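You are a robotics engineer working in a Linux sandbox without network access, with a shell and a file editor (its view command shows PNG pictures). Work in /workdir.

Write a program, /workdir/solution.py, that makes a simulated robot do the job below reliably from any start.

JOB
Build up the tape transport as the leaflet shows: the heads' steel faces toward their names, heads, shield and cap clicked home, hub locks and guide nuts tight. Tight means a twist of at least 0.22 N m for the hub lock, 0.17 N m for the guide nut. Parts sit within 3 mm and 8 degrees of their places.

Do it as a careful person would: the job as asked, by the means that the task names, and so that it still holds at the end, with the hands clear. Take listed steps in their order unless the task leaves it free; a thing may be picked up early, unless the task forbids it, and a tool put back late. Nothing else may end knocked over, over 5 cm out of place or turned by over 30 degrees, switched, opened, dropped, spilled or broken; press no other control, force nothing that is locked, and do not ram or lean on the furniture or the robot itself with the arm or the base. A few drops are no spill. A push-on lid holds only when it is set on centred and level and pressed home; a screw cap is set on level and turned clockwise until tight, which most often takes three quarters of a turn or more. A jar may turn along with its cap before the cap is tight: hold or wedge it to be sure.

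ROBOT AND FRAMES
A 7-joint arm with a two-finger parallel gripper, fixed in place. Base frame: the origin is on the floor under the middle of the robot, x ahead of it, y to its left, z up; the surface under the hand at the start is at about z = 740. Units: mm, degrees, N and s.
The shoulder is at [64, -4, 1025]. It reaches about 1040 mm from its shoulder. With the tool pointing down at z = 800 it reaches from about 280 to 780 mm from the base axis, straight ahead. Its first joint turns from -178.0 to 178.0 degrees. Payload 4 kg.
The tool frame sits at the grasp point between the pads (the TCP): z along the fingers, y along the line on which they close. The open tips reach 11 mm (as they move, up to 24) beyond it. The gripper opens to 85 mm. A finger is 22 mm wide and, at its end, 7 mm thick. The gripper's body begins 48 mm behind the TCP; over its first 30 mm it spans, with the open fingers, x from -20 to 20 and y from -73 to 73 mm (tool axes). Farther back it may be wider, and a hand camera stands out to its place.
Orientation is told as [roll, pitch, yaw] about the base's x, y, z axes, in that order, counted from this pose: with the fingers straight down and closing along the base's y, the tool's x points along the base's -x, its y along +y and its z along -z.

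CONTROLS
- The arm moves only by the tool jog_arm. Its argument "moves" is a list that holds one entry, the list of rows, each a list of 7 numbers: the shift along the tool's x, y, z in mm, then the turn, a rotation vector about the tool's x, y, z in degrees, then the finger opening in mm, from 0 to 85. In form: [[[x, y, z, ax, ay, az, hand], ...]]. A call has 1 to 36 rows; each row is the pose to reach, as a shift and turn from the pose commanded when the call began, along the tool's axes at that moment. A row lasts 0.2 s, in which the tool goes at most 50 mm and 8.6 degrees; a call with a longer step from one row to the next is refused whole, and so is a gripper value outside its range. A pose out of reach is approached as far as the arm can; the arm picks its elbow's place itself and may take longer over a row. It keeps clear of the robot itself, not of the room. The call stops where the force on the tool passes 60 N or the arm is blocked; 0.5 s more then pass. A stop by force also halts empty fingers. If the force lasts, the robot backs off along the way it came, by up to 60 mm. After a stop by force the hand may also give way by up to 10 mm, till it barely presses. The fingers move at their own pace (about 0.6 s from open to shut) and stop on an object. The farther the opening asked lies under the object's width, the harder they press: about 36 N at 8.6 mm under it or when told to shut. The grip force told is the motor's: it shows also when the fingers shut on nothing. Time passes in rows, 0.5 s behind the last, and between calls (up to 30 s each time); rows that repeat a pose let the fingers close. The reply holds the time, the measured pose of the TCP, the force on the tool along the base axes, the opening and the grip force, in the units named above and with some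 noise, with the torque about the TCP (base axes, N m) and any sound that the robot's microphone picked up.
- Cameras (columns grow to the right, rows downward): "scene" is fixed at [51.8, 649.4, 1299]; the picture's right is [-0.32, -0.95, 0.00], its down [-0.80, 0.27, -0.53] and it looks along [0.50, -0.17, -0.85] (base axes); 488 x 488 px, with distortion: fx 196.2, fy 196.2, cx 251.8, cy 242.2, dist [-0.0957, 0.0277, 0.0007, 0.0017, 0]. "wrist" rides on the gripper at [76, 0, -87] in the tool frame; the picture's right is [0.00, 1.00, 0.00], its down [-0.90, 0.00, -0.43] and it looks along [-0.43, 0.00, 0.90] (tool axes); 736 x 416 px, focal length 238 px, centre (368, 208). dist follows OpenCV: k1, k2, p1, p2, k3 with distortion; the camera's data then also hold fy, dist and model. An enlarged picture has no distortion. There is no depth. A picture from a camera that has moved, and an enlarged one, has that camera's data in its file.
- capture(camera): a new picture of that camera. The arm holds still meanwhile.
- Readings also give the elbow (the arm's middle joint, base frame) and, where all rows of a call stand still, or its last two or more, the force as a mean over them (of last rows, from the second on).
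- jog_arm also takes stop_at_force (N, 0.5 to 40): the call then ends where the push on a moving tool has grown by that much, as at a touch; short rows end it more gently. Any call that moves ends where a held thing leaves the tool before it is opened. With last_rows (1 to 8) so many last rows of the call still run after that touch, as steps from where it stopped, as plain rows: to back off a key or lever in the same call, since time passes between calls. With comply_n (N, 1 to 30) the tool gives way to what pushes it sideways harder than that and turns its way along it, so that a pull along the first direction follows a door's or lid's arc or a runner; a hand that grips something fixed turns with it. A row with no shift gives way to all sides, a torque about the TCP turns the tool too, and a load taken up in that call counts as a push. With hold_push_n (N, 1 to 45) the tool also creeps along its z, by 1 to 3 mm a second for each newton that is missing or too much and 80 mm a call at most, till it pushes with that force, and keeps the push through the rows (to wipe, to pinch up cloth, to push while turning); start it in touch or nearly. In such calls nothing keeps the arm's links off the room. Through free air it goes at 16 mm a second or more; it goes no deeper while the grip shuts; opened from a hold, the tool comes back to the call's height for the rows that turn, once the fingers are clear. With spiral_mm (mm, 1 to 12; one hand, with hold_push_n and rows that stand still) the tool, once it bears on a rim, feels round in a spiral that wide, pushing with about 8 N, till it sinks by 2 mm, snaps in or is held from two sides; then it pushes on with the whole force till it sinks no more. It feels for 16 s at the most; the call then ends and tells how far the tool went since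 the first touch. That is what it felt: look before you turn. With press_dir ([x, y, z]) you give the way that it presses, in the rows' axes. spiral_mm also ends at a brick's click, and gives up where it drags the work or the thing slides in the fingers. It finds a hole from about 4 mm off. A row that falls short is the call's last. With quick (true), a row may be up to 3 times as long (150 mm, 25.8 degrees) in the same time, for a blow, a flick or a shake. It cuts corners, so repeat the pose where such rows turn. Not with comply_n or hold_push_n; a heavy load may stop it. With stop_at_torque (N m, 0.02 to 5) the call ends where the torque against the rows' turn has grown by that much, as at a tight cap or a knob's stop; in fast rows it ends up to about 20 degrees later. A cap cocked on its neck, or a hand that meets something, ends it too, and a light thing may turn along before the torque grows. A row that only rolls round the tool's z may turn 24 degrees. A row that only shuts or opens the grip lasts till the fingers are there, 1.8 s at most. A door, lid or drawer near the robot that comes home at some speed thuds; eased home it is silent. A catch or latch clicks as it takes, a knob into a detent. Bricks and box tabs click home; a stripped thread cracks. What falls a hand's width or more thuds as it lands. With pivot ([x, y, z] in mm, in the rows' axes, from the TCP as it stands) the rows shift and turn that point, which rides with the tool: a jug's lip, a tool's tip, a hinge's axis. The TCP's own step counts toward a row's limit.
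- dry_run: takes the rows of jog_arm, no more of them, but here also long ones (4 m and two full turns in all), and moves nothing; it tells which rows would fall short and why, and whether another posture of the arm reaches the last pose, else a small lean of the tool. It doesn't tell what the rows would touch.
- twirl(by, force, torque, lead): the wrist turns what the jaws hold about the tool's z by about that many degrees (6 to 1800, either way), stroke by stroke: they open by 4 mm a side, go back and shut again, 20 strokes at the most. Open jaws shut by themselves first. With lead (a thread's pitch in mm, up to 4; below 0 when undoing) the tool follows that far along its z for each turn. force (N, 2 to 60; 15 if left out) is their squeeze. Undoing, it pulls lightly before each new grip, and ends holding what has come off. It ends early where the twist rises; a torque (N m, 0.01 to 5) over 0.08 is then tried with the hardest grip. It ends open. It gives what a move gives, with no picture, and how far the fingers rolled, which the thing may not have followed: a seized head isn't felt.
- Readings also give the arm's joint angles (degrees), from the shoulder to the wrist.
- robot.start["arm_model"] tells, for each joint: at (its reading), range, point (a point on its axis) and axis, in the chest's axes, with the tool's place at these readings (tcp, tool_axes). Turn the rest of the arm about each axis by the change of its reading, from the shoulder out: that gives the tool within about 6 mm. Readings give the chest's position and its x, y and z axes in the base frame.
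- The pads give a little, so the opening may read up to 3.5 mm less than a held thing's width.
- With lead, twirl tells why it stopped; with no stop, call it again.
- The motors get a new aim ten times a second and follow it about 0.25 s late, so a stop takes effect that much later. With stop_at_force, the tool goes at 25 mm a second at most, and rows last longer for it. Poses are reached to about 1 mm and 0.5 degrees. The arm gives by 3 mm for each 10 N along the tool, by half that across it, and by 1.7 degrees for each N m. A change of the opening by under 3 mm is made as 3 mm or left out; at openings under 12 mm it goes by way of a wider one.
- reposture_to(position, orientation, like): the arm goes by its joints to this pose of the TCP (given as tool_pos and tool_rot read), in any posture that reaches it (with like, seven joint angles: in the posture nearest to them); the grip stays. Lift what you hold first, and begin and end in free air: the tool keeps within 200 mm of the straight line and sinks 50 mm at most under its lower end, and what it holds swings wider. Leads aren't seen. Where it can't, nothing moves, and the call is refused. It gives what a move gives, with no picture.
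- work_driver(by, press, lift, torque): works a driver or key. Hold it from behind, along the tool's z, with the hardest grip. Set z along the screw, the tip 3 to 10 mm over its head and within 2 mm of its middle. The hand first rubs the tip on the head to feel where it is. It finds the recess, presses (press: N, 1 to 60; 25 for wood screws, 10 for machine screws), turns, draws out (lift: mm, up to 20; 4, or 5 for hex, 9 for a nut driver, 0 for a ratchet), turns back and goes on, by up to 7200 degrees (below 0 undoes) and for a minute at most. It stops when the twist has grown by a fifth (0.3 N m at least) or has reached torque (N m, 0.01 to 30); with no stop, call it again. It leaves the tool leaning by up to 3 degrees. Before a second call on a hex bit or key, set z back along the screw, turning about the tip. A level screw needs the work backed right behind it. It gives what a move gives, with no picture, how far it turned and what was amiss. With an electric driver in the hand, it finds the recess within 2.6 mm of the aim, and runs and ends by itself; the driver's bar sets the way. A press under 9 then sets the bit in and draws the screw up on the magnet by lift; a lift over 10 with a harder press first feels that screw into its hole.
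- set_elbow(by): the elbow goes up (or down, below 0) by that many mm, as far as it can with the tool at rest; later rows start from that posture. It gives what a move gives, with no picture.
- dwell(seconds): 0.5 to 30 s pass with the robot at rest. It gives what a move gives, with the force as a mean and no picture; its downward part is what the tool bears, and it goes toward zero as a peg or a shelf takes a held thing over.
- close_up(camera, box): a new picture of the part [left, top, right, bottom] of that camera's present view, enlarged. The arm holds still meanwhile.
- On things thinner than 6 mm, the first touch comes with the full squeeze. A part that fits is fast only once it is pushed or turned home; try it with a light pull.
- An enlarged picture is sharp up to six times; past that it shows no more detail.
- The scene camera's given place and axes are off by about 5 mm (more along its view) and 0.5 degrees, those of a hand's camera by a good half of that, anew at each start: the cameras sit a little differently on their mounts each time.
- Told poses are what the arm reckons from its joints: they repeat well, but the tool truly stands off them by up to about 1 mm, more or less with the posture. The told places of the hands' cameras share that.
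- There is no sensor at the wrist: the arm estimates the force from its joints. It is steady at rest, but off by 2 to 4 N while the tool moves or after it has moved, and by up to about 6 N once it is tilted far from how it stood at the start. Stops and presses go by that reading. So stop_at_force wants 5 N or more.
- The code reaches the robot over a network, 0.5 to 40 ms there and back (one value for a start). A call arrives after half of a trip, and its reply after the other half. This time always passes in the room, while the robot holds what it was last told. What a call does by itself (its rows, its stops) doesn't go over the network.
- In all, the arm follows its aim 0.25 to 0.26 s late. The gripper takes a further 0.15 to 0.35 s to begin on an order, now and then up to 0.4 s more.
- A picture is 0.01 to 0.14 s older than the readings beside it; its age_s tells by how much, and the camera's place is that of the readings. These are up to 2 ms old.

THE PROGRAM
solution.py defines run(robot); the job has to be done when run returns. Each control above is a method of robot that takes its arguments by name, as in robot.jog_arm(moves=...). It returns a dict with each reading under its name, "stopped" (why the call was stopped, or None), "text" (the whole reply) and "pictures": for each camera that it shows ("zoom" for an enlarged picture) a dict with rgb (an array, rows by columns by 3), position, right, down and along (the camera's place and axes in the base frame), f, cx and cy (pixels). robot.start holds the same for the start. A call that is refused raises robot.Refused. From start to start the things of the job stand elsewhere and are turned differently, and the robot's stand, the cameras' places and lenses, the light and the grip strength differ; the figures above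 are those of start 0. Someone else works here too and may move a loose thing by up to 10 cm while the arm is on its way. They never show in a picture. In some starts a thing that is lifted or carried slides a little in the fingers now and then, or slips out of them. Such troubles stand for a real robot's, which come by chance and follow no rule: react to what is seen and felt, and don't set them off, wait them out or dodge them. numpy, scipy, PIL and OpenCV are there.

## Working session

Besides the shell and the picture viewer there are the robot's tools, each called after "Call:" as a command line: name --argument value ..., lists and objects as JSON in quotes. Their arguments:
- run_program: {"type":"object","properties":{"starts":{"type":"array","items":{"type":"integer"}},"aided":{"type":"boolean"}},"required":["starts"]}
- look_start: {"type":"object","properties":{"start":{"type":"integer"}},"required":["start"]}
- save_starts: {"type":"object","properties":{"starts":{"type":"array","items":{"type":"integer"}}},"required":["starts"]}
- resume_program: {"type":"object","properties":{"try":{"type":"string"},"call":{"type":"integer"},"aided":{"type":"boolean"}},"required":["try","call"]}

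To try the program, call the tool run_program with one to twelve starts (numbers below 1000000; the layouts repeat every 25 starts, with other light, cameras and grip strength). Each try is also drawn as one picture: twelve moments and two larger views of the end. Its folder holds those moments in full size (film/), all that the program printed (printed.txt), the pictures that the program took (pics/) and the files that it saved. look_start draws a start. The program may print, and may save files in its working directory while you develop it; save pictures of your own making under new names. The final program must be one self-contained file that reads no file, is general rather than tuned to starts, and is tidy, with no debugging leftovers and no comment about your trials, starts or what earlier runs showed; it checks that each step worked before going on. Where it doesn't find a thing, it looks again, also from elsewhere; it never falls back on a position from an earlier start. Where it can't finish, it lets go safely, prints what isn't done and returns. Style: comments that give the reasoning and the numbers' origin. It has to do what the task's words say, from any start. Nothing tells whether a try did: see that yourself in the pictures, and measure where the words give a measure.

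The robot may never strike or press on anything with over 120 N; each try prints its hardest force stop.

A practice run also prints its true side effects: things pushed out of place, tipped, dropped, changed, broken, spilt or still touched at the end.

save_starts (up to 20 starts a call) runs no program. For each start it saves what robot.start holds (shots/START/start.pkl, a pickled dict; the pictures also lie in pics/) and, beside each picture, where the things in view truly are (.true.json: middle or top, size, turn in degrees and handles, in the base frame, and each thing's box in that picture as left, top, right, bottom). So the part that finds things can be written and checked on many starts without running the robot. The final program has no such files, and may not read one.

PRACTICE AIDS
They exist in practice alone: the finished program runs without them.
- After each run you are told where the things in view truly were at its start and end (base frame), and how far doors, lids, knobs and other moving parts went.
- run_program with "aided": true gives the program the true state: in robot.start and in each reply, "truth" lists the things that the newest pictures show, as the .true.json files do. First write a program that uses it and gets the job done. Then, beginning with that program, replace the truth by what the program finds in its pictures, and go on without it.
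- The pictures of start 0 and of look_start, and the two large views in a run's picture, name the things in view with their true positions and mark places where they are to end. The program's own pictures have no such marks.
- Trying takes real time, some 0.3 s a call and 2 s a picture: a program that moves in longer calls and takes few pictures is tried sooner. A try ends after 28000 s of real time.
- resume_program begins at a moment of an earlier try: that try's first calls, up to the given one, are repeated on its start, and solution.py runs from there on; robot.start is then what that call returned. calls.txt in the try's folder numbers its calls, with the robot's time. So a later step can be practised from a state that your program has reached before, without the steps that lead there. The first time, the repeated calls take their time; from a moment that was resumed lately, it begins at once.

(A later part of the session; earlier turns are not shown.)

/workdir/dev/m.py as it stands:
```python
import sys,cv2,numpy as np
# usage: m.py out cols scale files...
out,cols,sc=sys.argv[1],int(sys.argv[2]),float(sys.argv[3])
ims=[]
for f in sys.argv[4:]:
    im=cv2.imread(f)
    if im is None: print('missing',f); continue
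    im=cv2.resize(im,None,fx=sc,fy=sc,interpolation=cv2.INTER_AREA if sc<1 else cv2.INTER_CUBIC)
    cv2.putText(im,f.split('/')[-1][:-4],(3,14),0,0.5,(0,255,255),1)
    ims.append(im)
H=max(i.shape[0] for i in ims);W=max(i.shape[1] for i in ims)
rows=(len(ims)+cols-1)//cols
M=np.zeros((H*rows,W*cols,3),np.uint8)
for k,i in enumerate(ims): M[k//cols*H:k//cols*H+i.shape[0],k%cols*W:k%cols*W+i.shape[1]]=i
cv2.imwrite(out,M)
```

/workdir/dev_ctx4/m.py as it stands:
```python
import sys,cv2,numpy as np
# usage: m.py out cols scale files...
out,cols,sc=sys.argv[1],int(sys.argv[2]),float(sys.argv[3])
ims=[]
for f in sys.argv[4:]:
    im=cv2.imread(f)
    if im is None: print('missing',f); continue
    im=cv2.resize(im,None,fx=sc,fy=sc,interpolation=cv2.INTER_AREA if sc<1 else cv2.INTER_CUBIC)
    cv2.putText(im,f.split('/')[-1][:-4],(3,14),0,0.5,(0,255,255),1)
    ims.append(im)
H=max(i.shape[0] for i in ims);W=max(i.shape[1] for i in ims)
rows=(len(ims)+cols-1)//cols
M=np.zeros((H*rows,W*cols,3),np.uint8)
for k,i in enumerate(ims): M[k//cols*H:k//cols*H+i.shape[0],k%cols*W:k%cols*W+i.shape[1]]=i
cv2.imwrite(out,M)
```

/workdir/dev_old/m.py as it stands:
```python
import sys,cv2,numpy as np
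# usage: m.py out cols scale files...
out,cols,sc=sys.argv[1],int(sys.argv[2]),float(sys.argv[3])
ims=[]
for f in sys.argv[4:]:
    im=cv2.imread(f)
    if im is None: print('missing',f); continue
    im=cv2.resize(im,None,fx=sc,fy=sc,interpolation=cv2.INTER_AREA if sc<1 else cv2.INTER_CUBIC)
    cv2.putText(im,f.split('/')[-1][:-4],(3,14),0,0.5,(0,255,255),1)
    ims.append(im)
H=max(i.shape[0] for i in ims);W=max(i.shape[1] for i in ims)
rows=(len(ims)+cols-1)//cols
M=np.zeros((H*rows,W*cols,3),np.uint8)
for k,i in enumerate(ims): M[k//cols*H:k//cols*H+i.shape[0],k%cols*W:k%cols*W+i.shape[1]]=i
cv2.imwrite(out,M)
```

```bash
cd /workdir; cat dev/p5_find.py dev/p6_world.py
```

```text
def level_grid(centre, cell, nx, ny=None):
    x, y = np.meshgrid(np.arange(-nx, nx + 1), np.arange(-(ny or nx), (ny or nx) + 1))
    return np.dstack([x, y, 0 * x]) * cell + centre


def edge_field(image):
    """The edges of an image as cosine and sine of twice their direction; faint ones count less."""
    light = np.log(image.astype(np.float32) + 20)
    gx, gy = (cv2.Sobel(light, cv2.CV_32F, *d) / 8 for d in ((1, 0), (0, 1)))
    a, b = (gy * gy - gx * gx).sum(2), -2 * (gx * gy).sum(2)
    return np.stack([a, b]) / (np.hypot(a, b) + 0.05 ** 2)


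def bustle(field, radius):
    """How thickly edges of different directions lie round each place; one straight edge counts nothing."""
    a, b, busy = (blur(layer, radius) for layer in (*field, np.hypot(*field)))
    return busy - np.hypot(a, b)


def tint_weights(shape, seen):
    """Shares of the skin's patches in the colour score: a small patch of its own colour counts much."""
    solids = shape.skin[:, 7].astype(int)
    weights = {}
    for name in set(shape.tints) - {None}:
        area = seen * np.isin(solids, [i for i, tint in enumerate(shape.tints) if tint == name])
        weights[name] = area / np.sqrt(area.sum(-1, keepdims=True) + 1e-6)
    total = sum(w.sum(-1, keepdims=True) for w in weights.values())
    return {name: w / (total + 1e-6) for name, w in weights.items()}


def matches(shape, R, views, spot, span, covers):
    """For each attitude R, the pose near a spot on the ground whose outline and colours match best, as (score, pose).

    The model is laid over each picture at every shift; the pictures' scores are then added up for each place in space.
    """
    cell = max(shape.size / 28, 0.9)
    n, k = math.ceil(span / cell), math.ceil(1.5 * shape.size / cell)
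    rise = -((shape.points - shape.middle) @ R[:, 2].T).min(0)
    middles = spot + rise[:, None] * UP
    centre = spot + rise.mean() * UP
    places = np.array(list(itertools.product(range(-n, n + 1), range(-n, n + 1), np.array([-6, -3, 0, 3, 6]) / cell)))
    margin = n + math.ceil(8 / cell)
    grid = level_grid(centre, cell, k + margin)
    # In doubt, a thing lies low and on the ground.
    total = np.add.outer(np.float32(-0.003 * rise), np.float32(-0.003 * cell * np.abs(places[:, 2])))
    for view in views:
        eye = view.pose[:3, 3]
        seen = view.sees(grid, covers).astype(np.float32)
        if seen[k:-k, k:-k].mean() < 0.3:
            continue

        def flat(points):
            ray = np.einsum("nij,nkj->nki", R, points - shape.middle) + middles[:, None] - eye
            return (eye[:2] + ray[..., :2] * (centre[2] - eye[2]) / ray[..., 2:] - centre[:2]) / cell

        eyes = np.einsum("nij,ni->nj", R, eye - middles) + shape.middle
        points, directions, shown = shape.edges(eyes, every=2)
        at = flat(points)
        dx, dy = np.moveaxis(unit(flat(points + 0.1 * directions) - at), -1, 0)
        share = shown / (shown.sum(1, keepdims=True) + 1e-6)
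        layers = [(blur(field * seen, 0.7), at, share * weight) for field, weight in
                  zip(edge_field(view.plan(view.rgb, grid)), (dx * dx - dy * dy, 2 * dx * dy))]
        at = flat(np.broadcast_to(shape.skin[:, :3], (len(R), len(shape.skin), 3)))
        layers += [(view.plan(view.tint(name), grid) * seen, at, 0.6 * weight)
                   for name, weight in tint_weights(shape, shape.faces(eyes)).items()]
        score = 0
        for image, at, weight in layers:
            rows, items = np.nonzero(weight)
            x, y = np.clip(np.rint(at[rows, items]).astype(int) + k, 0, 2 * k).T
            used, columns = np.unique(y * (2 * k + 1) + x, return_inverse=True)
            windows = np.lib.stride_tricks.sliding_window_view(image, (2 * margin + 1,) * 2)[divmod(used, 2 * k + 1)]
            model = sparse.csr_matrix((weight[rows, items].astype(np.float32), (rows, columns)), (len(R), len(used)))
            score += model @ windows.reshape(len(used), (2 * margin + 1) ** 2)
        slant = (centre - eye)[:2] / (eye[2] - centre[2])
        x, y = np.clip(np.rint(places[:, :2] + places[:, 2:] * slant).astype(int) + margin, 0, 2 * margin).T
        for sums, scores in zip(total, score):
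            sums += scores[y * (2 * margin + 1) + x]
    return zip(total.max(1), frame(R, middles + places[total.argmax(1)] * cell - R @ shape.middle))


def guesses(kind, views, spot, span, covers, count):
    """The poses near a spot that match best and differ from one another. Blocks of attitudes keep the arrays small."""
    blocks, poses = np.array_split(kind.attitudes, math.ceil(len(kind.attitudes) / 550)), []
    found = [match for block in blocks for match in matches(kind.shape, block, views, spot, span, covers)]
    for _, pose in sorted(found, key=lambda match: -match[0]):
        if all((angle(pose[:3, 2], other[:3, 2]) if kind.round else apart(pose, other)[1]) > 22 for other in poses):
            poses.append(pose)
            if len(poses) == count:
                break
    return poses


def spill(kind, pose, view):
    """How much of the thing's colour lies 4 mm outside its outline, where there should be none."""
    if kind.tint in ("steel", "pale", "green"):       # the table's and the mat's own colours
        return 0.0
    middle = apply(pose, kind.shape.middle)
    centre, ways = view.project(middle), np.array([heading(a)[:2] for a in range(0, 360, 15)])
    support = ((view.project(apply(pose, kind.shape.points)) - centre) @ ways.T).max(0)
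    support += 4 * view.f / np.linalg.norm(middle - view.pose[:3, 3])
    radii = (support / np.maximum(ways @ ways.T, 1e-3)).min(1)
    return sample(view.tint(kind.tint), (centre + radii[:, None] * ways)[None]).mean()


def judge(kind, pose, views, covers=()):
    """How well the pictures bear out a pose, from 0 to 1: its edges, and less so its colours."""
    shape = kind.shape
    edges = edge_support(shape, pose, views, covers, slack=max(0.7, shape.size / 120))
    points, fits, areas = apply(pose, shape.skin[:, :3]), [], []
    for view in views:
        seen = shape.faces(apply(inv(pose), view.pose[None, :3, 3]))[0] * view.sees(points, covers)
        pixels = view.project(points)[None]
        fit = sum(weight @ sample(view.tint(name), pixels)[0] for name, weight in tint_weights(shape, seen).items())
        fits.append(min(1.0, fit / 0.8) * ramp(spill(kind, pose, view), 0.8, 0.3))
        areas.append(seen.sum())
    return edges * (0.25 + 0.75 * np.average(fits, weights=areas)) if sum(areas) else 0.0


def settle(shape, pose, views, covers=(), reach=None):
    """Fits a guess. One picture alone hardly tells the height, which is then kept as it is."""
    reach = reach or max(2.0, shape.size / 22)
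    middle = apply(pose, shape.middle)[None]
    spread = 2.0 if sum(view.sees(middle, covers)[0] for view in views) > 1 else 0.1
    return fit_pose(shape, pose, views, np.geomspace(reach, 0.7, 4), covers, (pose, np.eye(4), (9, 9, spread, 1, 1, 1)))


def identify(kind, views, spot, span, covers=()):
    """The three best poses of a thing near a spot on the ground, as (score, pose), best first."""
    views = [view for view in views if view.sees(level_grid(spot + 4 * UP, kind.shape.size / 2, 1), covers).any()]
    poses = [settle(kind.shape, pose, views, covers) for pose in guesses(kind, views, spot, span, covers, 3)]
    return sorted(((judge(kind, pose, views, covers), pose) for pose in poses), key=lambda found: -found[0])


class Chart:
    """Pictures laid onto a level grid, to find the spots where a kind of thing may lie.

    `trust` weighs the scores of what is found at these spots.
    """

    CELL = 2.0

    def __init__(self, views, grid, allowed, trust):
        self.views, self.grid, self.trust = views, grid, trust
        self.fields = [edge_field(view.plan(view.rgb, grid)) for view in views]
        self.seen, self.known = [view.sees(grid) & allowed for view in views], 0

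    def likeness(self, number, seen, kind, radius):
        """Blobs of the thing's colour and size, with circles of its radius or with edges of all directions."""
        view, field = self.views[number], self.fields[number] * seen
        tint = view.plan(view.tint(kind.tint), self.grid) * seen
        inner = blur(tint, 0.6 * radius)
        blob = inner - blur(tint, 1.5 * radius) / (blur(seen, 1.5 * radius) + 0.01)
        if kind.round:
            x, y = np.meshgrid(*[np.arange(-math.ceil(radius) - 4, math.ceil(radius) + 5)] * 2)
            ring = np.exp(-((np.hypot(x, y) - radius) / 1.2) ** 2)
            ring = ring / ring.sum() * -np.exp(2j * np.arctan2(y, x))
            circle = cv2.filter2D(field[0], -1, ring.real) + cv2.filter2D(field[1], -1, ring.imag)
            return 0.5 * blob + circle * ramp(inner, 0, 0.5)
        return 0.5 * np.maximum(blob, 0) + 2 * bustle(field, radius) * ramp(inner, 0, 0.4) if kind in HEADS else blob

    def spots(self, kind, count, covers):
        """The likeliest spots that no known thing covers, best first."""
        radius = (kind.shape.rounds[0, 2] if kind.round else 0.5 * kind.shape.size) / self.CELL
        score = np.zeros(self.grid.shape[:2], np.float32)
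        for number, (view, seen) in enumerate(zip(self.views, self.seen)):
            seen[seen] = view.sees(self.grid[seen], covers[self.known:])
            seen = cv2.erode(seen.astype(np.float32), np.ones((3, 3)))
            likeness = np.maximum(self.likeness(number, seen, kind, radius) * seen, 0)
            score += blur(cv2.dilate(likeness ** 2, np.ones((5, 5))), 2)
        self.known = len(covers)
        score /= np.maximum(blur(np.sum(self.seen, 0, np.float32), 3), 1)
        spots = []
        while len(spots) < count and score.max() > 0.06 ** 2:
            row, column = np.unravel_index(score.argmax(), score.shape)
            spots.append(self.grid[row, column])
            cv2.circle(score, (int(column), int(row)), int(1.3 * radius) + 5, 0, -1)
        return spots


class ChangeChart(Chart):
    """Compares pictures with earlier ones from the same places: this shows a part however it has fallen."""

    def __init__(self, views, earlier, grid, trust):
        super().__init__(views, grid, True, trust)
        self.changed = []
        for view, old, seen in zip(views, earlier, self.seen):
            seen &= old.sees(grid)
            ratio = np.log((view.plan(view.rgb, grid) + np.float32(20)) / (old.plan(old.rgb, grid) + np.float32(20)))
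            self.changed.append(ramp(np.linalg.norm(ratio - np.median(ratio[seen], 0), axis=2), 0.15, 0.4))

    def likeness(self, number, seen, kind, radius):
        """Changes with an outline in them; a place that a part has left shows the mat's edge at the most."""
        return bustle(self.fields[number] * self.changed[number] * seen, radius) * math.sqrt(radius)


def find_mat(view):
    """The mat in the scene picture, as (score, pose): a green oblong with no green around its two ends."""
    cell = 8.0
    x, y, _ = np.abs(np.moveaxis(level_grid(0, cell, 61, 26), -1, 0))
    inner = (x < MAT.shape.boxes[0, 1]) & (y < MAT.shape.boxes[0, 3])
    wings, border = inner & (x > 190), ~inner & (x > 190)        # the deck hides the middle
    kernel = (wings / wings.sum() - border / border.sum()).astype(np.float32)
    found = []
    for yaw in np.arange(-180, 0, 1.5):
        plane = frame(turn(UP, yaw), (0, 0, MAT_TOP))
        grid = apply(plane, level_grid(550 * Y, cell, 112, 68))
        image, seen = view.plan(view.rgb, grid), view.sees(grid)
        lit = seen & (image.max(2) > 60)
        if lit.any():
            light = np.log(image.astype(np.float32) + 20)
            green = np.minimum(light[..., 1] - light[..., 0], light[..., 1] - light[..., 2])
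            green = ramp(green - np.median(green[lit]), 0, 0.15) * seen
            score = cv2.filter2D(green, -1, kernel, borderType=cv2.BORDER_CONSTANT)
            found.append((score.max(), frame(plane[:3, :3], grid.reshape(-1, 3)[score.argmax()])))
    return max(found, key=lambda item: item[0], default=(0, None))


def find_leaflet(views, mat, covers):
    """The leaflet stands behind the mat; its foot is a bright edge as long as the sheet is wide."""
    cell, found = 2.0, []
    for yaw in np.arange(-30, 30.5, 1.0):
        plane = mat @ frame(turn(UP, yaw), (0, 280, TABLE_TOP - MAT_TOP))
        grid = apply(plane, level_grid(0, cell, 200, 65))
        behind = apply(inv(mat), grid)[..., 1] > MAT.shape.boxes[0, 3] + 20     # the mat's edge looks much like it
        total = weight = 0
        for view in views:
            light = np.log(view.plan(view.rgb, grid).mean(2) + 20)
            seen = view.sees(grid, covers) & behind
            total += np.clip(np.roll(light, -2, 0) - np.roll(light, 2, 0), 0, 0.12) * seen
            weight += seen
        score = cv2.blur(total / np.maximum(weight, 1), (round(420 / cell), 1))[2:-2]
        found.append((score.max(), frame(plane[:3, :3], grid[2:-2].reshape(-1, 3)[score.argmax()])))
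    return max(found, key=lambda item: item[0])[1] @ frame(turn(X, LEAFLET_SLOPE))


class Thing:
    """A thing whose pose is known.

    `seat` is set while it sits on one, `fast` once it is clicked in or tight, and `sided` once it
    is known which of two like faces has to be on top.
    """

    def __init__(self, kind, pose, score=1.0):
        self.kind, self.shape, self.pose, self.score = kind, kind.shape, pose, score
        self.seat = self.cached = None
        self.fast = self.doubtful = self.sided = False

    @property
    def middle(self):
        return apply(self.pose, self.shape.middle)

    def like_poses(self):
        return self.pose @ self.kind.alike[(self.kind.alike[:, 2, 2] > 0) | (not self.sided)]

    def overlaps(self, other):
        """Whether they share their middle, or more than an eighth of either one's skin lies within the other."""
        gap = np.linalg.norm(self.middle - other.middle)
        return gap < 5 or gap < 2 * (self.shape.size + other.shape.size) and any(
            (b.shape.distance(apply(inv(b.pose) @ a.pose, a.shape.skin[:, :3])) < -1.0).mean() > 0.12
            for a, b in ((self, other), (other, self)))

    def heights(self):
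        """The corner (x, y) and the heights of its top on a 1 mm grid."""
        if self.cached is None or np.abs(self.cached[0] - self.pose)[:3].max() > 1e-3:
            points = apply(self.pose, self.shape.points)
            low, high = np.floor(points.min(0) - 4).astype(int), np.ceil(points.max(0) + 4).astype(int)
            above = np.stack(np.mgrid[low[0]:high[0], low[1]:high[1], high[2]:high[2] + 1], -1)[:, :, 0]
            depth = self.shape.entry(apply(inv(self.pose), above), -self.pose[2, :3])
            self.cached = self.pose, low[:2], (high[2] - depth).astype(np.float32)
        return self.cached[1:]


class Relief:
    """The height of all that stands on the table, widened by a margin; the hand has to stay above it."""

    CORNER = np.array([-700, -1300])

    def __init__(self, things, margin=2):
        self.top = np.full((2100, 2600), TABLE_TOP, np.float32)
        for thing in things:
            corner, heights = thing.heights()
            x, y = corner - self.CORNER
            patch = self.top[x:x + heights.shape[0], y:y + heights.shape[1]]
            np.maximum(patch, heights, out=patch)
        self.top = cv2.dilate(self.top, cv2.getStructuringElement(cv2.MORPH_ELLIPSE, (2 * margin + 1,) * 2))

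    def height(self, points):
        x, y = np.moveaxis(np.rint(points[..., :2] - self.CORNER).astype(int), -1, 0)
        return self.top[x.clip(0, self.top.shape[0] - 1), y.clip(0, self.top.shape[1] - 1)]

    def clears(self, poses, points, gap):
        """For each pose, whether all points that ride with it lie at least `gap` above the relief."""
        left = np.arange(len(poses))
        for chunk in np.split(points, [150, 600]):
            placed = chunk @ poses[left, :3, :3].transpose(0, 2, 1) + poses[left, None, :3, 3]
            left = left[(placed[..., 2] - self.height(placed) >= gap).all(1)]
        return np.isin(np.arange(len(poses)), left)
```

```bash
cd /workdir; cat dev/p7_look.py dev/p8_plan.py
```

```text
# What is known before a fit, as spreads along and about three axes (mm, radians). They are set about ten
# times tighter than the true doubt, as the many points of one edge don't err independently.
LEVEL = (30, 30, 0.01, 1e-5, 1e-5, 0.1)                # the mat: anywhere, but flat on the table
RESTING = (3, 3, 0.02, 0.002, 0.002, 0.05)             # on the ground: free to slide and turn there
STANDING = (0.3, 0.3, 0.03, 0.0002, 0.0002, 0.002)     # the deck or the rack, since it was last measured
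SEATED = (0.3, 0.3, 1, 0.02, 0.02, 0.02)               # on a post: free to slide along it
GRIPPED = (1, 0.1, 0.02, 0.001, 0.01, 0.002)           # between the pads, in the tool's axes
SLID = (3, 0.1, 0.5, 0.001, 0.05, 0.002)               # the same, once it has slid there


def outward(point):
    return unit(np.asarray(point) * (1, 1, 0))


def hanging(ahead, lean=0.0, roll=0.0):
    """Tool axes with the fingers down and the camera on the side `ahead`, leaning that way and rolled."""
    return turn(np.cross(ahead, UP), lean) @ np.c_[ahead, np.cross(ahead, UP), -UP] @ turn(UP, roll)


class Bench:
    """The arm, its camera and what is known of the things on the table."""

    def __init__(self, robot):
        self.robot, self.arm = robot, Arm(robot)
        self.lens = View(robot.start["pictures"]["wrist"])
        self.camera = inv(self.arm.pose) @ self.lens.told          # its told place in the tool frame
        self.mount, self.white = np.eye(4), np.ones(3)
        self.things = []
        self.held = self.hold = None                               # the thing in the hand, and its pose there
        self.deck = self.mat = self.leaflet = None
        self.vantage = self.first_views = None                     # where the first overview aimed, and its pictures
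        self.mistaken = []                                         # finds that a close look did not bear out
        self.dropped = set()                                       # kinds that may have fallen onto the deck
        self.asides = itertools.cycle((0, -40, 40))                # angles of joint 1 at which the arm may wait
        self.taken = None                                          # a spot on the mat that proved not to be free
        self.snags = []                                            # tool poses with which a part could not be taken

    def relief(self, without=None, margin=2):
        return Relief([thing for thing in self.things if thing is not without and thing is not self.held], margin)

    def covers(self, without=None):
        return [(thing.shape, thing.pose) for thing in self.things
                if thing not in (without, self.held, self.mat)]

    def outline(self, opening):
        """Points on the hand at this opening, or on the hand and what it holds."""
        if self.held:
            return np.vstack([apply(self.hold, self.held.shape.points[::4]), hand_points(round(self.arm.width))])
        return hand_points(round(opening))

    def inboard(self, poses):
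        """A way for a carried part that swings no nearer to the table's front edge than it has to."""
        y = apply(inv(self.mat.pose), poses[:, :3, 3])[:, 1]
        return frame(p=np.outer((min(y[0], y[-1], TABLE_FRONT + 100) - y).clip(0), self.mat.pose[:3, 1])) @ poses

    def travel(self, T, opening=None, least_rise=0.0):
        """Goes to a pose by the lowest way that keeps the hand and what it holds clear of everything."""
        arm = self.arm
        opening = arm.opening if opening is None else min(opening, 85.0)
        points, relief = self.outline(max(arm.width, opening)), self.relief(margin=10)
        for attempt in range(3):                   # rows that fell short may have done so only on the way
            if attempt == 2 or arm.tangled():
                arm.untangle()
            for rise, drop in sorted(itertools.product((0, 30, 70, 120, 200), repeat=2), key=sum):
                up, over, down = arm.route(T, max(rise, least_rise), drop)
                over = self.inboard(over) if self.held and attempt == 0 else over
                if relief.clears(over[np.r_[:len(over):6, -1]], points, 14).all():
                    break
            if arm.follow(paced([*up, *over, *down]) + [T, T], opening):
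                DEBUG('joints', arm)
                return arm.lift_elbow()
            if arm.reply["stopped"] and "robot's body" not in arm.reply["stopped"]:
                slipped = self.held and "left the tool" in arm.reply["stopped"]
                reason = f"the {self.held.kind.name} slipped out" if slipped else "the hand was stopped"
                raise Setback(reason, arm.pose[:3, 3])
        arm.kin.barred.append(arm.kin.wrist(T))
        raise Setback("a pose was out of reach")

    def picture(self, point=None, half=None):
        """A picture from the wrist: the whole view, or enlarged to `half` mm to each side of a point."""
        if point is None:
            shot = self.robot.capture(camera="wrist")["pictures"]["wrist"]
        else:
            local = apply(inv(self.arm.pose @ self.camera @ self.mount), point)
            size = np.array(self.lens.rgb.shape[1::-1])
            side = size / size[0] * np.clip(half * self.lens.f / max(local[2], 1), size[0] / 12, size[0] / 2)
            middle = np.clip(local[:2] / max(local[2], 1) * self.lens.f + self.lens.centre, side, size - side)
            box = [round(v) for v in (*(middle - side), *(middle + side))]
            shot = self.robot.close_up(camera="wrist", box=box)["pictures"]["zoom"]
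        view = View(shot, self.mount, self.white)
        # The camera's told place strays from the tool's by half a millimetre with the posture, and
        # moves go by the tool's. The picture's axes are told more finely, though.
        self.arm.pose = frame(view.told[:3, :3] @ self.camera[:3, :3].T, self.arm.pose[:3, 3])
        view.told = self.arm.pose @ self.camera
        view.pose = view.told @ self.mount
        view.covers = [(hand_shape(round(self.arm.width)), self.arm.pose)]
        if self.held:
            view.covers.append((self.held.shape, self.arm.pose @ self.hold))
        return view

    def stance(self, R, point, distance):
        """The tool pose with axes R that has a point straight ahead of the camera."""
        return frame(R, point - R @ apply(self.camera, distance * UP))

    def overview(self, mat):
        """Pictures of the whole work area from 42 cm above it, at twice the camera's plain scale."""
        views = []
        for x, y, lean in ((-340, -70, 8), (-340, 60, 21), (0, 60, 21), (0, -70, 8), (360, -70, 8), (360, 60, 21)):
            R = hanging(mat[:3, 1], lean)
            tools = frame(R, apply(mat, [(share * x, y, 420) for share in (1, 0.85, 0.6)]) - R @ self.camera[:3, 3])
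            self.travel(tools[np.argmin(self.arm.kin.strain(tools) + (0, 0.5, 3))], 85)
            ahead = self.arm.pose @ self.camera
            views.append(self.picture(apply(ahead, (0.1 * x, -120, 420)), 325))
            if (x, y) == (0, 60):
                wide = self.picture()
        return views, wide

    def survey(self):
        """Finds the mat with the scene camera, then all the rest with the wrist camera."""
        if self.arm.reply is not self.robot.start:       # looking again: the arm goes out of the scene camera's way
            self.travel(self.arm.kin.poses(np.array([[next(self.asides), 15, 0, 85, 0, 80, 0]]))[0])
        score, mat = find_mat(View(self.robot.capture(camera="scene")["pictures"]["scene"]))
        if score < 0.25:                                 # about 0.6 with the mat in plain view
            raise Setback("the mat was not found")
        views, wide = self.overview(mat)
        table = apply(mat, [(x, y, TABLE_TOP - MAT_TOP) for x in (*range(-560, -460, 10), *range(460, 560, 10))
                            for y in range(-120, 200, 10)]).reshape(20, -1, 3)
        greys = np.vstack([view.plan(view.rgb, table)[view.sees(table)] for view in views]) + 1.0
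        self.white = np.median(greys / greys.mean(1, keepdims=True), 0)
        for view in views:
            view.white = self.white
        score, deck = identify(DECK, views, mat[:3, 3], 120)[0]
        if score < 0.3:
            raise Setback("the deck was not found")
        self.deck, self.mat = Thing(DECK, deck), Thing(MAT, mat)
        self.things = [self.mat, self.deck]
        self.fit_mat(mat, views)
        self.leaflet = Thing(LEAFLET, find_leaflet([wide, *views], self.mat.pose, self.covers()))
        self.things.append(self.leaflet)
        self.calibrate(views)
        self.fit_mat(mat, views)
        DEBUG('survey', self, views, wide)
        self.take_stock(views)
        self.vantage, self.first_views = mat, views
        for view in views:
            view.cached = view.tints = None

    def fit_mat(self, guess, views):
        """The scene picture leaves the mat up to 25 mm off, and other things' edges run beside its own."""
        covers = self.covers()
        mats = [fit_pose(MAT.shape, guess @ shift(x, y), views, (14, 9, 5, 3, 1.5), covers, (guess, guess, LEVEL))
                for x, y in itertools.product(range(-24, 25, 12), repeat=2)]
        self.mat.pose = max(mats, key=lambda pose: edge_support(MAT.shape, pose, views, covers, slack=1.5))

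    def calibrate(self, views):
        """With the deck as a target, seen from six more sides, finds how the camera sits on the hand."""
        deck, close = self.deck.pose, []
        sides = (0, 140, 300), (25, 60, 220), (-12, 0, 240), (25, -60, 220), (0, -140, 300), (0, -70, 200)
        for lean, roll, distance in sides:
            tools = np.array([self.stance(hanging(outward(deck[:3, 3]), lean + more, roll), deck[:3, 3], distance)
                              for more in (0, 10, -10, 20, -20)])
            self.travel(tools[np.argmin(self.arm.kin.strain(tools) + (0, 0.3, 0.3, 0.8, 0.8))])
            close.append(self.picture(deck[:3, 3], 200))
        deck, mount = fit_mount(DECK.shape, deck, views + close, self.mount, (8, 6, 4, 3, 2, 1.2))
        tilted = angle(deck[:3, 2], UP) > 0.7            # then two of its feet stand beside the mat
        height = DECK_TOP - (MAT_TOP - TABLE_TOP) / 2 * tilted
        self.deck.pose, self.mount = fit_mount(DECK.shape, deck, views + close, mount, (1.2, 0.8, 0.5), height)
        for view in views:
            view.pose = view.told @ self.mount
        DEBUG('calibrate', self, views, close)
        if edge_support(DECK.shape, self.deck.pose, close) < 0.52:       # about 0.68 for a true fit
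            raise Setback("the pictures of the deck did not agree")

    def ground(self, points):
        """The points, set down on the deck, the mat or the table."""
        z = np.full(points.shape[:-1], TABLE_TOP)
        for thing in (self.mat, self.deck):
            for box in thing.shape.boxes:
                local = apply(inv(thing.pose), np.concatenate([points[..., :2], z[..., None]], -1))
                inside = ((local[..., :2] > box[[0, 2]]) & (local[..., :2] < box[[1, 3]])).all(-1)
                z = z + inside * np.maximum(box[5] - local[..., 2], 0)
        return np.concatenate([points[..., :2], z[..., None]], -1)

    def footings(self, kind, point, without=None):
        """Where a part may rest near a point: on the ground, or if it fell, on anything that stands round there."""
        if kind not in self.dropped:
            return [self.ground(point)]
        heights = self.relief(without).height(level_grid(point, 3, 7))
        return [np.r_[point[:2], z] for z in np.arange(heights.min(), heights.max() + 6, 12)]

    def rested(self, shape, pose, doubt=4):
        """A pose freed of the errors in lean (degrees) and height (mm) that the pictures leave."""
        flat = unit(np.where(np.abs(pose[2, :3]) < math.radians(doubt), 0, pose[2, :3]))
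        R = swing(pose[:3, :3] @ flat, UP) @ pose[:3, :3]
        pose = frame(R, apply(pose, shape.middle) - R @ shape.middle)
        points = apply(pose, shape.points)
        gap = (points[:, 2] - self.ground(points)[:, 2]).min() - 0.2
        return shift(z=-gap) @ pose if gap < doubt else pose

    def plausible(self, thing):
        """Whether a find is on the table, shares no room with a known thing or a post's foot, and was not ruled out."""
        posts = np.c_[DECK.shape.rounds[:, :2], DECK.shape.rounds[:, 3] + 3]
        return (apply(inv(self.mat.pose), thing.middle)[1] > TABLE_FRONT
                and thing.shape.distance(apply(inv(thing.pose) @ self.deck.pose, posts)).min() > -2
                and not any(thing.overlaps(other) for other in self.things if other not in (self.mat, self.held))
                and not any(other.kind is thing.kind and np.linalg.norm(other.middle - thing.middle) < 15
                            and thing.score < 1.2 * other.score for other in self.mistaken))

    def lacking(self, kind):
        return STOCK[kind] - sum(thing.kind is kind for thing in self.things)

    def take_stock(self, views, earlier=None):
        """Looks in these pictures for the things whose places are not known: large ones first, doubtful ones last."""
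        grid = self.ground(apply(self.mat.pose, level_grid((10, 50, 0), Chart.CELL, 290, 126))) + 8 * UP
        on_deck, doubtful = grid[..., 2] > MAT_TOP + 20, []
        charts = [(Chart(views, grid, ~on_deck, 1.0), STOCK)]
        if earlier:                # high enough to pass over the rack and the shield
            charts.insert(0, (ChangeChart(views, earlier, grid + 6 * UP, 1.4), STOCK))
        elif self.dropped:         # on the deck or its posts, where sockets and printing look much like parts
            charts += [(Chart(views, grid + rise * UP, on_deck, 0.8), self.dropped) for rise in (0, 34)]
        for chart, kinds in charts:
            for kind in filter(self.lacking, kinds):
                for spot in chart.spots(kind, self.lacking(kind) + 5, self.covers()):
                    span = max(12, kind.shape.size / 2)
                    finds = [Thing(kind, self.rested(kind.shape, pose), score * chart.trust)
                             for footing in self.footings(kind, spot)
                             for score, pose in identify(kind, views, footing, span, self.covers())]
                    thing = max(filter(self.plausible, finds), key=lambda thing: thing.score, default=None)
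                    DEBUG('cand', kind, thing, chart, spot)
                    if thing:
                        thing.doubtful = thing.score < kind.sure or chart.trust < 1
                        (doubtful if thing.doubtful else self.things).append(thing)
                    if not self.lacking(kind):
                        break
        for thing in sorted(doubtful, key=lambda thing: thing.kind.sure - thing.score):
            if thing.score > 0.5 * thing.kind.sure and self.lacking(thing.kind) and self.plausible(thing):
                self.things.append(thing)


# Costs in planning. A lean of 35 degrees in taking, or of 25 in putting down, counts 1.
REGRASP = 3.0         # putting a part down and taking it anew
RIGHTING = 5.0        # the least that it takes to turn a lying part upright: a lean of 45 degrees at both ends


def lean_of(tools):
    return np.degrees(np.arccos(np.clip(-tools[..., 2, 2], -1, 1)))


class Goal:
    """Poses in which a part may be put down, with a cost each; `seats` is None for the bare mat."""

    def __init__(self, poses, costs=0.0, seats=None):
        self.poses, self.costs = np.array(poses).reshape(-1, 4, 4), costs
        self.seats = seats or [None] * len(self.poses)


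class Planner(Bench):
    """Chooses how to take a part so that it can also be put where it has to go."""

    def base_of(self, seat):
        return next(thing for thing in self.things if thing.kind is seat.base)

    def seat_pose(self, seat):
        return self.base_of(seat).pose @ seat.pose

    def seat_goal(self, seats):
        """A part that may slide the last bit can be let go a little early where the fingers lack room."""
        options = [(self.seat_pose(seat) @ shift(z=early) @ alike, 0.25 * early, seat) for seat in seats
                   for alike in seat.kind.alike if alike[2, 2] > 0
                   for early in ((0,) if seat.torque or seat.depth < 12 else (0, 3, 7))]
        poses, costs, seats = zip(*options) if options else ((), (), ())
        return Goal(poses, np.array(costs), seats)

    def free_spots(self, thing):
        """The most open places on the mat, with a cost each. From straight above the hand reaches out to 780 mm."""
        cell = 4.0
        grid = apply(self.mat.pose, level_grid(0, cell, 106, 36))
        free = np.pad(self.relief(thing).height(grid) < MAT_TOP + 1, 1)
        room = cv2.distanceTransform(free.astype(np.uint8), cv2.DIST_L2, 5)[1:-1, 1:-1] * cell - thing.shape.size
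        radius = np.hypot(grid[..., 0], grid[..., 1])
        way = np.linalg.norm(grid - thing.middle, axis=2)
        cost = ((60 - room).clip(0) / 30) ** 2 + (np.abs(radius - 590) / 130) ** 4 + way / 700
        cost[(room < 3) | (radius > 760)] = np.inf
        if self.taken is not None:
            cost[np.linalg.norm(grid - self.taken, axis=2) < 60] = np.inf
        spots = []
        while len(spots) < 8 and np.isfinite(cost.min()):
            spots.append((grid.reshape(-1, 3)[cost.argmin()], cost.min()))
            cost[np.linalg.norm(grid - spots[-1][0], axis=2) < 45] = np.inf
        return spots

    def mat_goal(self, thing, turns):
        poses, costs = [], []
        for (spot, cost), R in itertools.product(self.free_spots(thing), turns):
            poses.append(frame(R, spot - R @ thing.shape.middle * (1, 1, 0) - (thing.shape.points @ R[2]).min() * UP))
            costs.append(cost)
        return Goal(poses, np.array(costs))

    def upright_goal(self, thing):
        """A head stands only in a free slot of the rack, any other part on the mat."""
        if thing.kind not in HEADS:
            return self.mat_goal(thing, spins(UP, np.arange(0, 360, 15)))
        slots = [Seat(thing.kind, xy, 10, 17, base=RACK, yaw=yaw)
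                 for xy in SLOTS for yaw in (0, 180) if not self.lacking(RACK)]
        relief, footprint = self.relief(thing), thing.shape.points * (1.3, 1.3, 0)
        return self.seat_goal([slot for slot in slots if relief.clears(self.seat_pose(slot)[None], footprint, -2)[0]])

    def lying_goal(self, thing, seat):
        """On its side on the mat; each pose also bears the cost of righting the part from there."""
        sides = [turn(X, 90) @ turn(UP, spin) for spin in range(0, 360, 90)]
        goal = self.mat_goal(thing, spun(sides, 20))
        relief, onward = self.relief(thing), np.full(len(goal.poses), 30.0)
        after = [(0.0, self.seat_goal([seat])), (REGRASP, self.upright_goal(thing))]
        for (thickness, grasps, costs), (detour, then) in itertools.product(grasp_families(thing.kind), after):
            if np.isfinite(self.placing(then, grasps[0])).any():
                taking, hand = self.effort(goal.poses @ grasps[0], 35), hand_points(round(thickness + 15))
                for grasp, cost in zip(grasps[::2], costs[::2]):
                    hopeful = (taking + detour + cost < onward).any()
                    put = self.landing(relief, then, grasp, thickness, 20) if hopeful else None
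                    if put is not None:
                        total = taking + detour + cost + put[0]
                        better = np.flatnonzero(total < onward)
                        better = better[relief.clears(goal.poses[better] @ grasp, hand, 2)]
                        onward[better] = total[better]
        goal.costs = goal.costs + np.where(onward < 30, onward - RIGHTING, np.inf)
        return goal

    def goals(self, thing, seat):
        """The seat, and places where the part can be taken anew, each with the least cost of that detour."""
        yield 0.0, lambda: self.seat_goal([seat])
        yield REGRASP, lambda: self.upright_goal(thing)
        if thing.shape.size < 30:
            yield REGRASP + RIGHTING, lambda: self.lying_goal(thing, seat)
        if thing.like_poses()[:, 2, 2].max() < -0.9:       # upside down: first to where the hand has room to lean
            turns = spins(UP, range(0, 360, 30)) @ thing.pose[:3, :3]
            yield 2 * REGRASP + 3 * RIGHTING, lambda: self.mat_goal(thing, turns)

    def effort(self, tools, easy_lean):
        """A cost for tool poses at the work: it grows with their lean and as the closing line leaves the level."""
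        lean, skew = lean_of(tools), np.degrees(np.arcsin(np.abs(tools[:, 2, 1]).clip(0, 1)))
        cost = np.where((lean > 68) | (skew > 42), np.inf, (lean / easy_lean) ** 2 + (skew / 15) ** 2)
        for T in self.snags:
            near = np.linalg.norm(tools[:, :3, 3] - T[:3, 3], axis=1) < 25
            cost += 6 * near * (np.abs(tools[:, :3, 1] @ T[:3, 1]) > 0.9)
        able = np.isfinite(cost)
        if able.any():
            cost[able] += self.arm.kin.strain(tools[able])
        return cost

    def cheapest(self, relief, tools, costs, widths, limit=np.inf):
        """The number of the cheapest pose that leaves the hand room at these openings, or None."""
        order = np.argsort(costs)[:np.sum(costs < limit)]
        for batch in np.split(order, [3, 12, 40]):
            for width in widths:
                batch = batch[relief.clears(tools[batch], hand_points(round(width)), 1.2)]
            if len(batch):
                return batch[0]
        return None

    def placing(self, goal, grasp):
        """The costs of a goal's poses for a part held with this grasp."""
        return goal.costs + self.effort(goal.poses @ grasp, 25)

    def landing(self, relief, goal, grasp, thickness, limit):
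        """The best of a goal's poses for a part held with this grasp, as (cost, pose, seat), or None."""
        costs = self.placing(goal, grasp)
        j = self.cheapest(relief, goal.poses @ grasp, costs, (thickness + 7, thickness), limit)
        return None if j is None else (costs[j], goal.poses[j], goal.seats[j])

    def plan(self, thing, seat):
        """The best way to move a part on: (its pose, grasp, thickness, opening) and (new pose, seat), or None."""
        relief, starts = self.relief(thing), thing.like_poses()
        families = [(family, self.effort(starts @ family[1][0], 35)) for family in grasp_families(thing.kind)]
        best, found = 45.0, None
        for detour, make_goal in self.goals(thing, seat):
            if detour >= best:
                break
            goal = make_goal()
            ranked = [(taking.min(), self.placing(goal, family[1][0]).min(initial=np.inf), family, taking)
                      for family, taking in families if taking.min() < best]
            ranked.sort(key=lambda item: item[0] + item[1])
            for least_take, least_put, (thickness, grasps, costs), taking in ranked:
                for (grasp, cost), (play, tight) in itertools.product(zip(grasps, costs), ((15, 0.0), (7, 1.5))):
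                    left = best - detour - cost - tight
                    if least_take + least_put < left:
                        widths = thickness + play, thickness
                        i = self.cheapest(relief, starts @ grasp, taking, widths, left - least_put)
                        put = None if i is None else self.landing(relief, goal, grasp, thickness, left - taking[i])
                        if put is not None:
                            best = best - left + taking[i] + put[0]
                            found = (starts[i], grasp, thickness, thickness + play), put[1:]
        DEBUG('plan', thing, best, found)
        return found

    def way_out(self, thing):
        """The least sideways shift after which a part can be lifted without catching under a fitted one."""
        points = apply(thing.pose, thing.shape.points[::3])
        column = np.vstack([points + rise * UP for rise in range(4, 45, 4)])
        fitted = [other for other in self.things if other.seat and other is not thing]
        steps = [run * heading(way) for run in (0, 4, 8, 12, 16) for way in range(0, 360, 30 if run else 360)]
        return next((step for step in steps if all(
            other.shape.distance(apply(inv(other.pose), column + step)).min() > 1 for other in fitted)), steps[0])

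    def plan_nudge(self, thing, run):
        """Where the shut fingertips start and end to move a part `run` mm toward open, level ground.

        They push from behind it where there is room, and else drag it by its top.
        """
        relief, points = self.relief(thing, margin=1), apply(thing.pose, thing.shape.points)
        low, top = points[:, 2].min(), points[:, 2].max()
        leans = [np.eye(3)] + [turn(heading(axis), 22) for axis in range(0, 360, 60)]
        turns = np.array([lean @ hanging(X, 0, roll) for lean in leans for roll in range(0, 360, 30)])
        options = []
        for way in map(heading, range(0, 360, 15)):
            goal = thing.middle + run * way
            rough = np.abs(relief.height(level_grid(goal, 3, 15)) - low).clip(0, 30).mean() / 2
            blocked = np.mean([relief.height(points + share * run * way) > points[:, 2] + 3 for share in (0.2, 0.5, 1)])
            brink = max(TABLE_FRONT + 70 - apply(inv(self.mat.pose), goal)[1], 0) / 5
            lengthwise = np.ptp(points @ way) / 4          # pushed across, a part that stands on edge also tips over
            for back, dragging in ((14 - ((points - thing.middle) @ way).min(), 0), (0, 4)):
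                tips = np.r_[(thing.middle - back * way)[:2], max(top - 8, low + 3)]
                starts = frame(turns, tips - reach_of(0) * turns[:, :, 2])
                stroke = (run + min(back, 8)) * way
                costs = rough + 40 * blocked + brink + lengthwise + dragging + self.effort(starts, 25)
                for share in (0, 0.3, 0.6, 1):
                    costs[~relief.clears(frame(p=share * stroke) @ starts, hand_points(0), 1.2)] = np.inf
                options.append((costs.min(), starts[costs.argmin()], stroke))
        cost, start, stroke = min(options, key=lambda option: option[0])
        DEBUG('nudge', thing, cost, start, stroke, self)
        if np.isinf(cost):
            raise Setback(f"the {thing.kind.name} is out of the fingers' reach", weight=4)
        return start, stroke
```

```bash
cd /workdir; python3 dev/m.py view/a.png 2 1.0 runs/060_start22/pics/004_zoom.png runs/060_start22/pics/006_zoom.png runs/060_start23/pics/004_zoom.png runs/060_start23/pics/006_zoom.png runs/060_start24/pics/004_zoom.png runs/060_start24/pics/006_zoom.png
```

```text
(no output)
```

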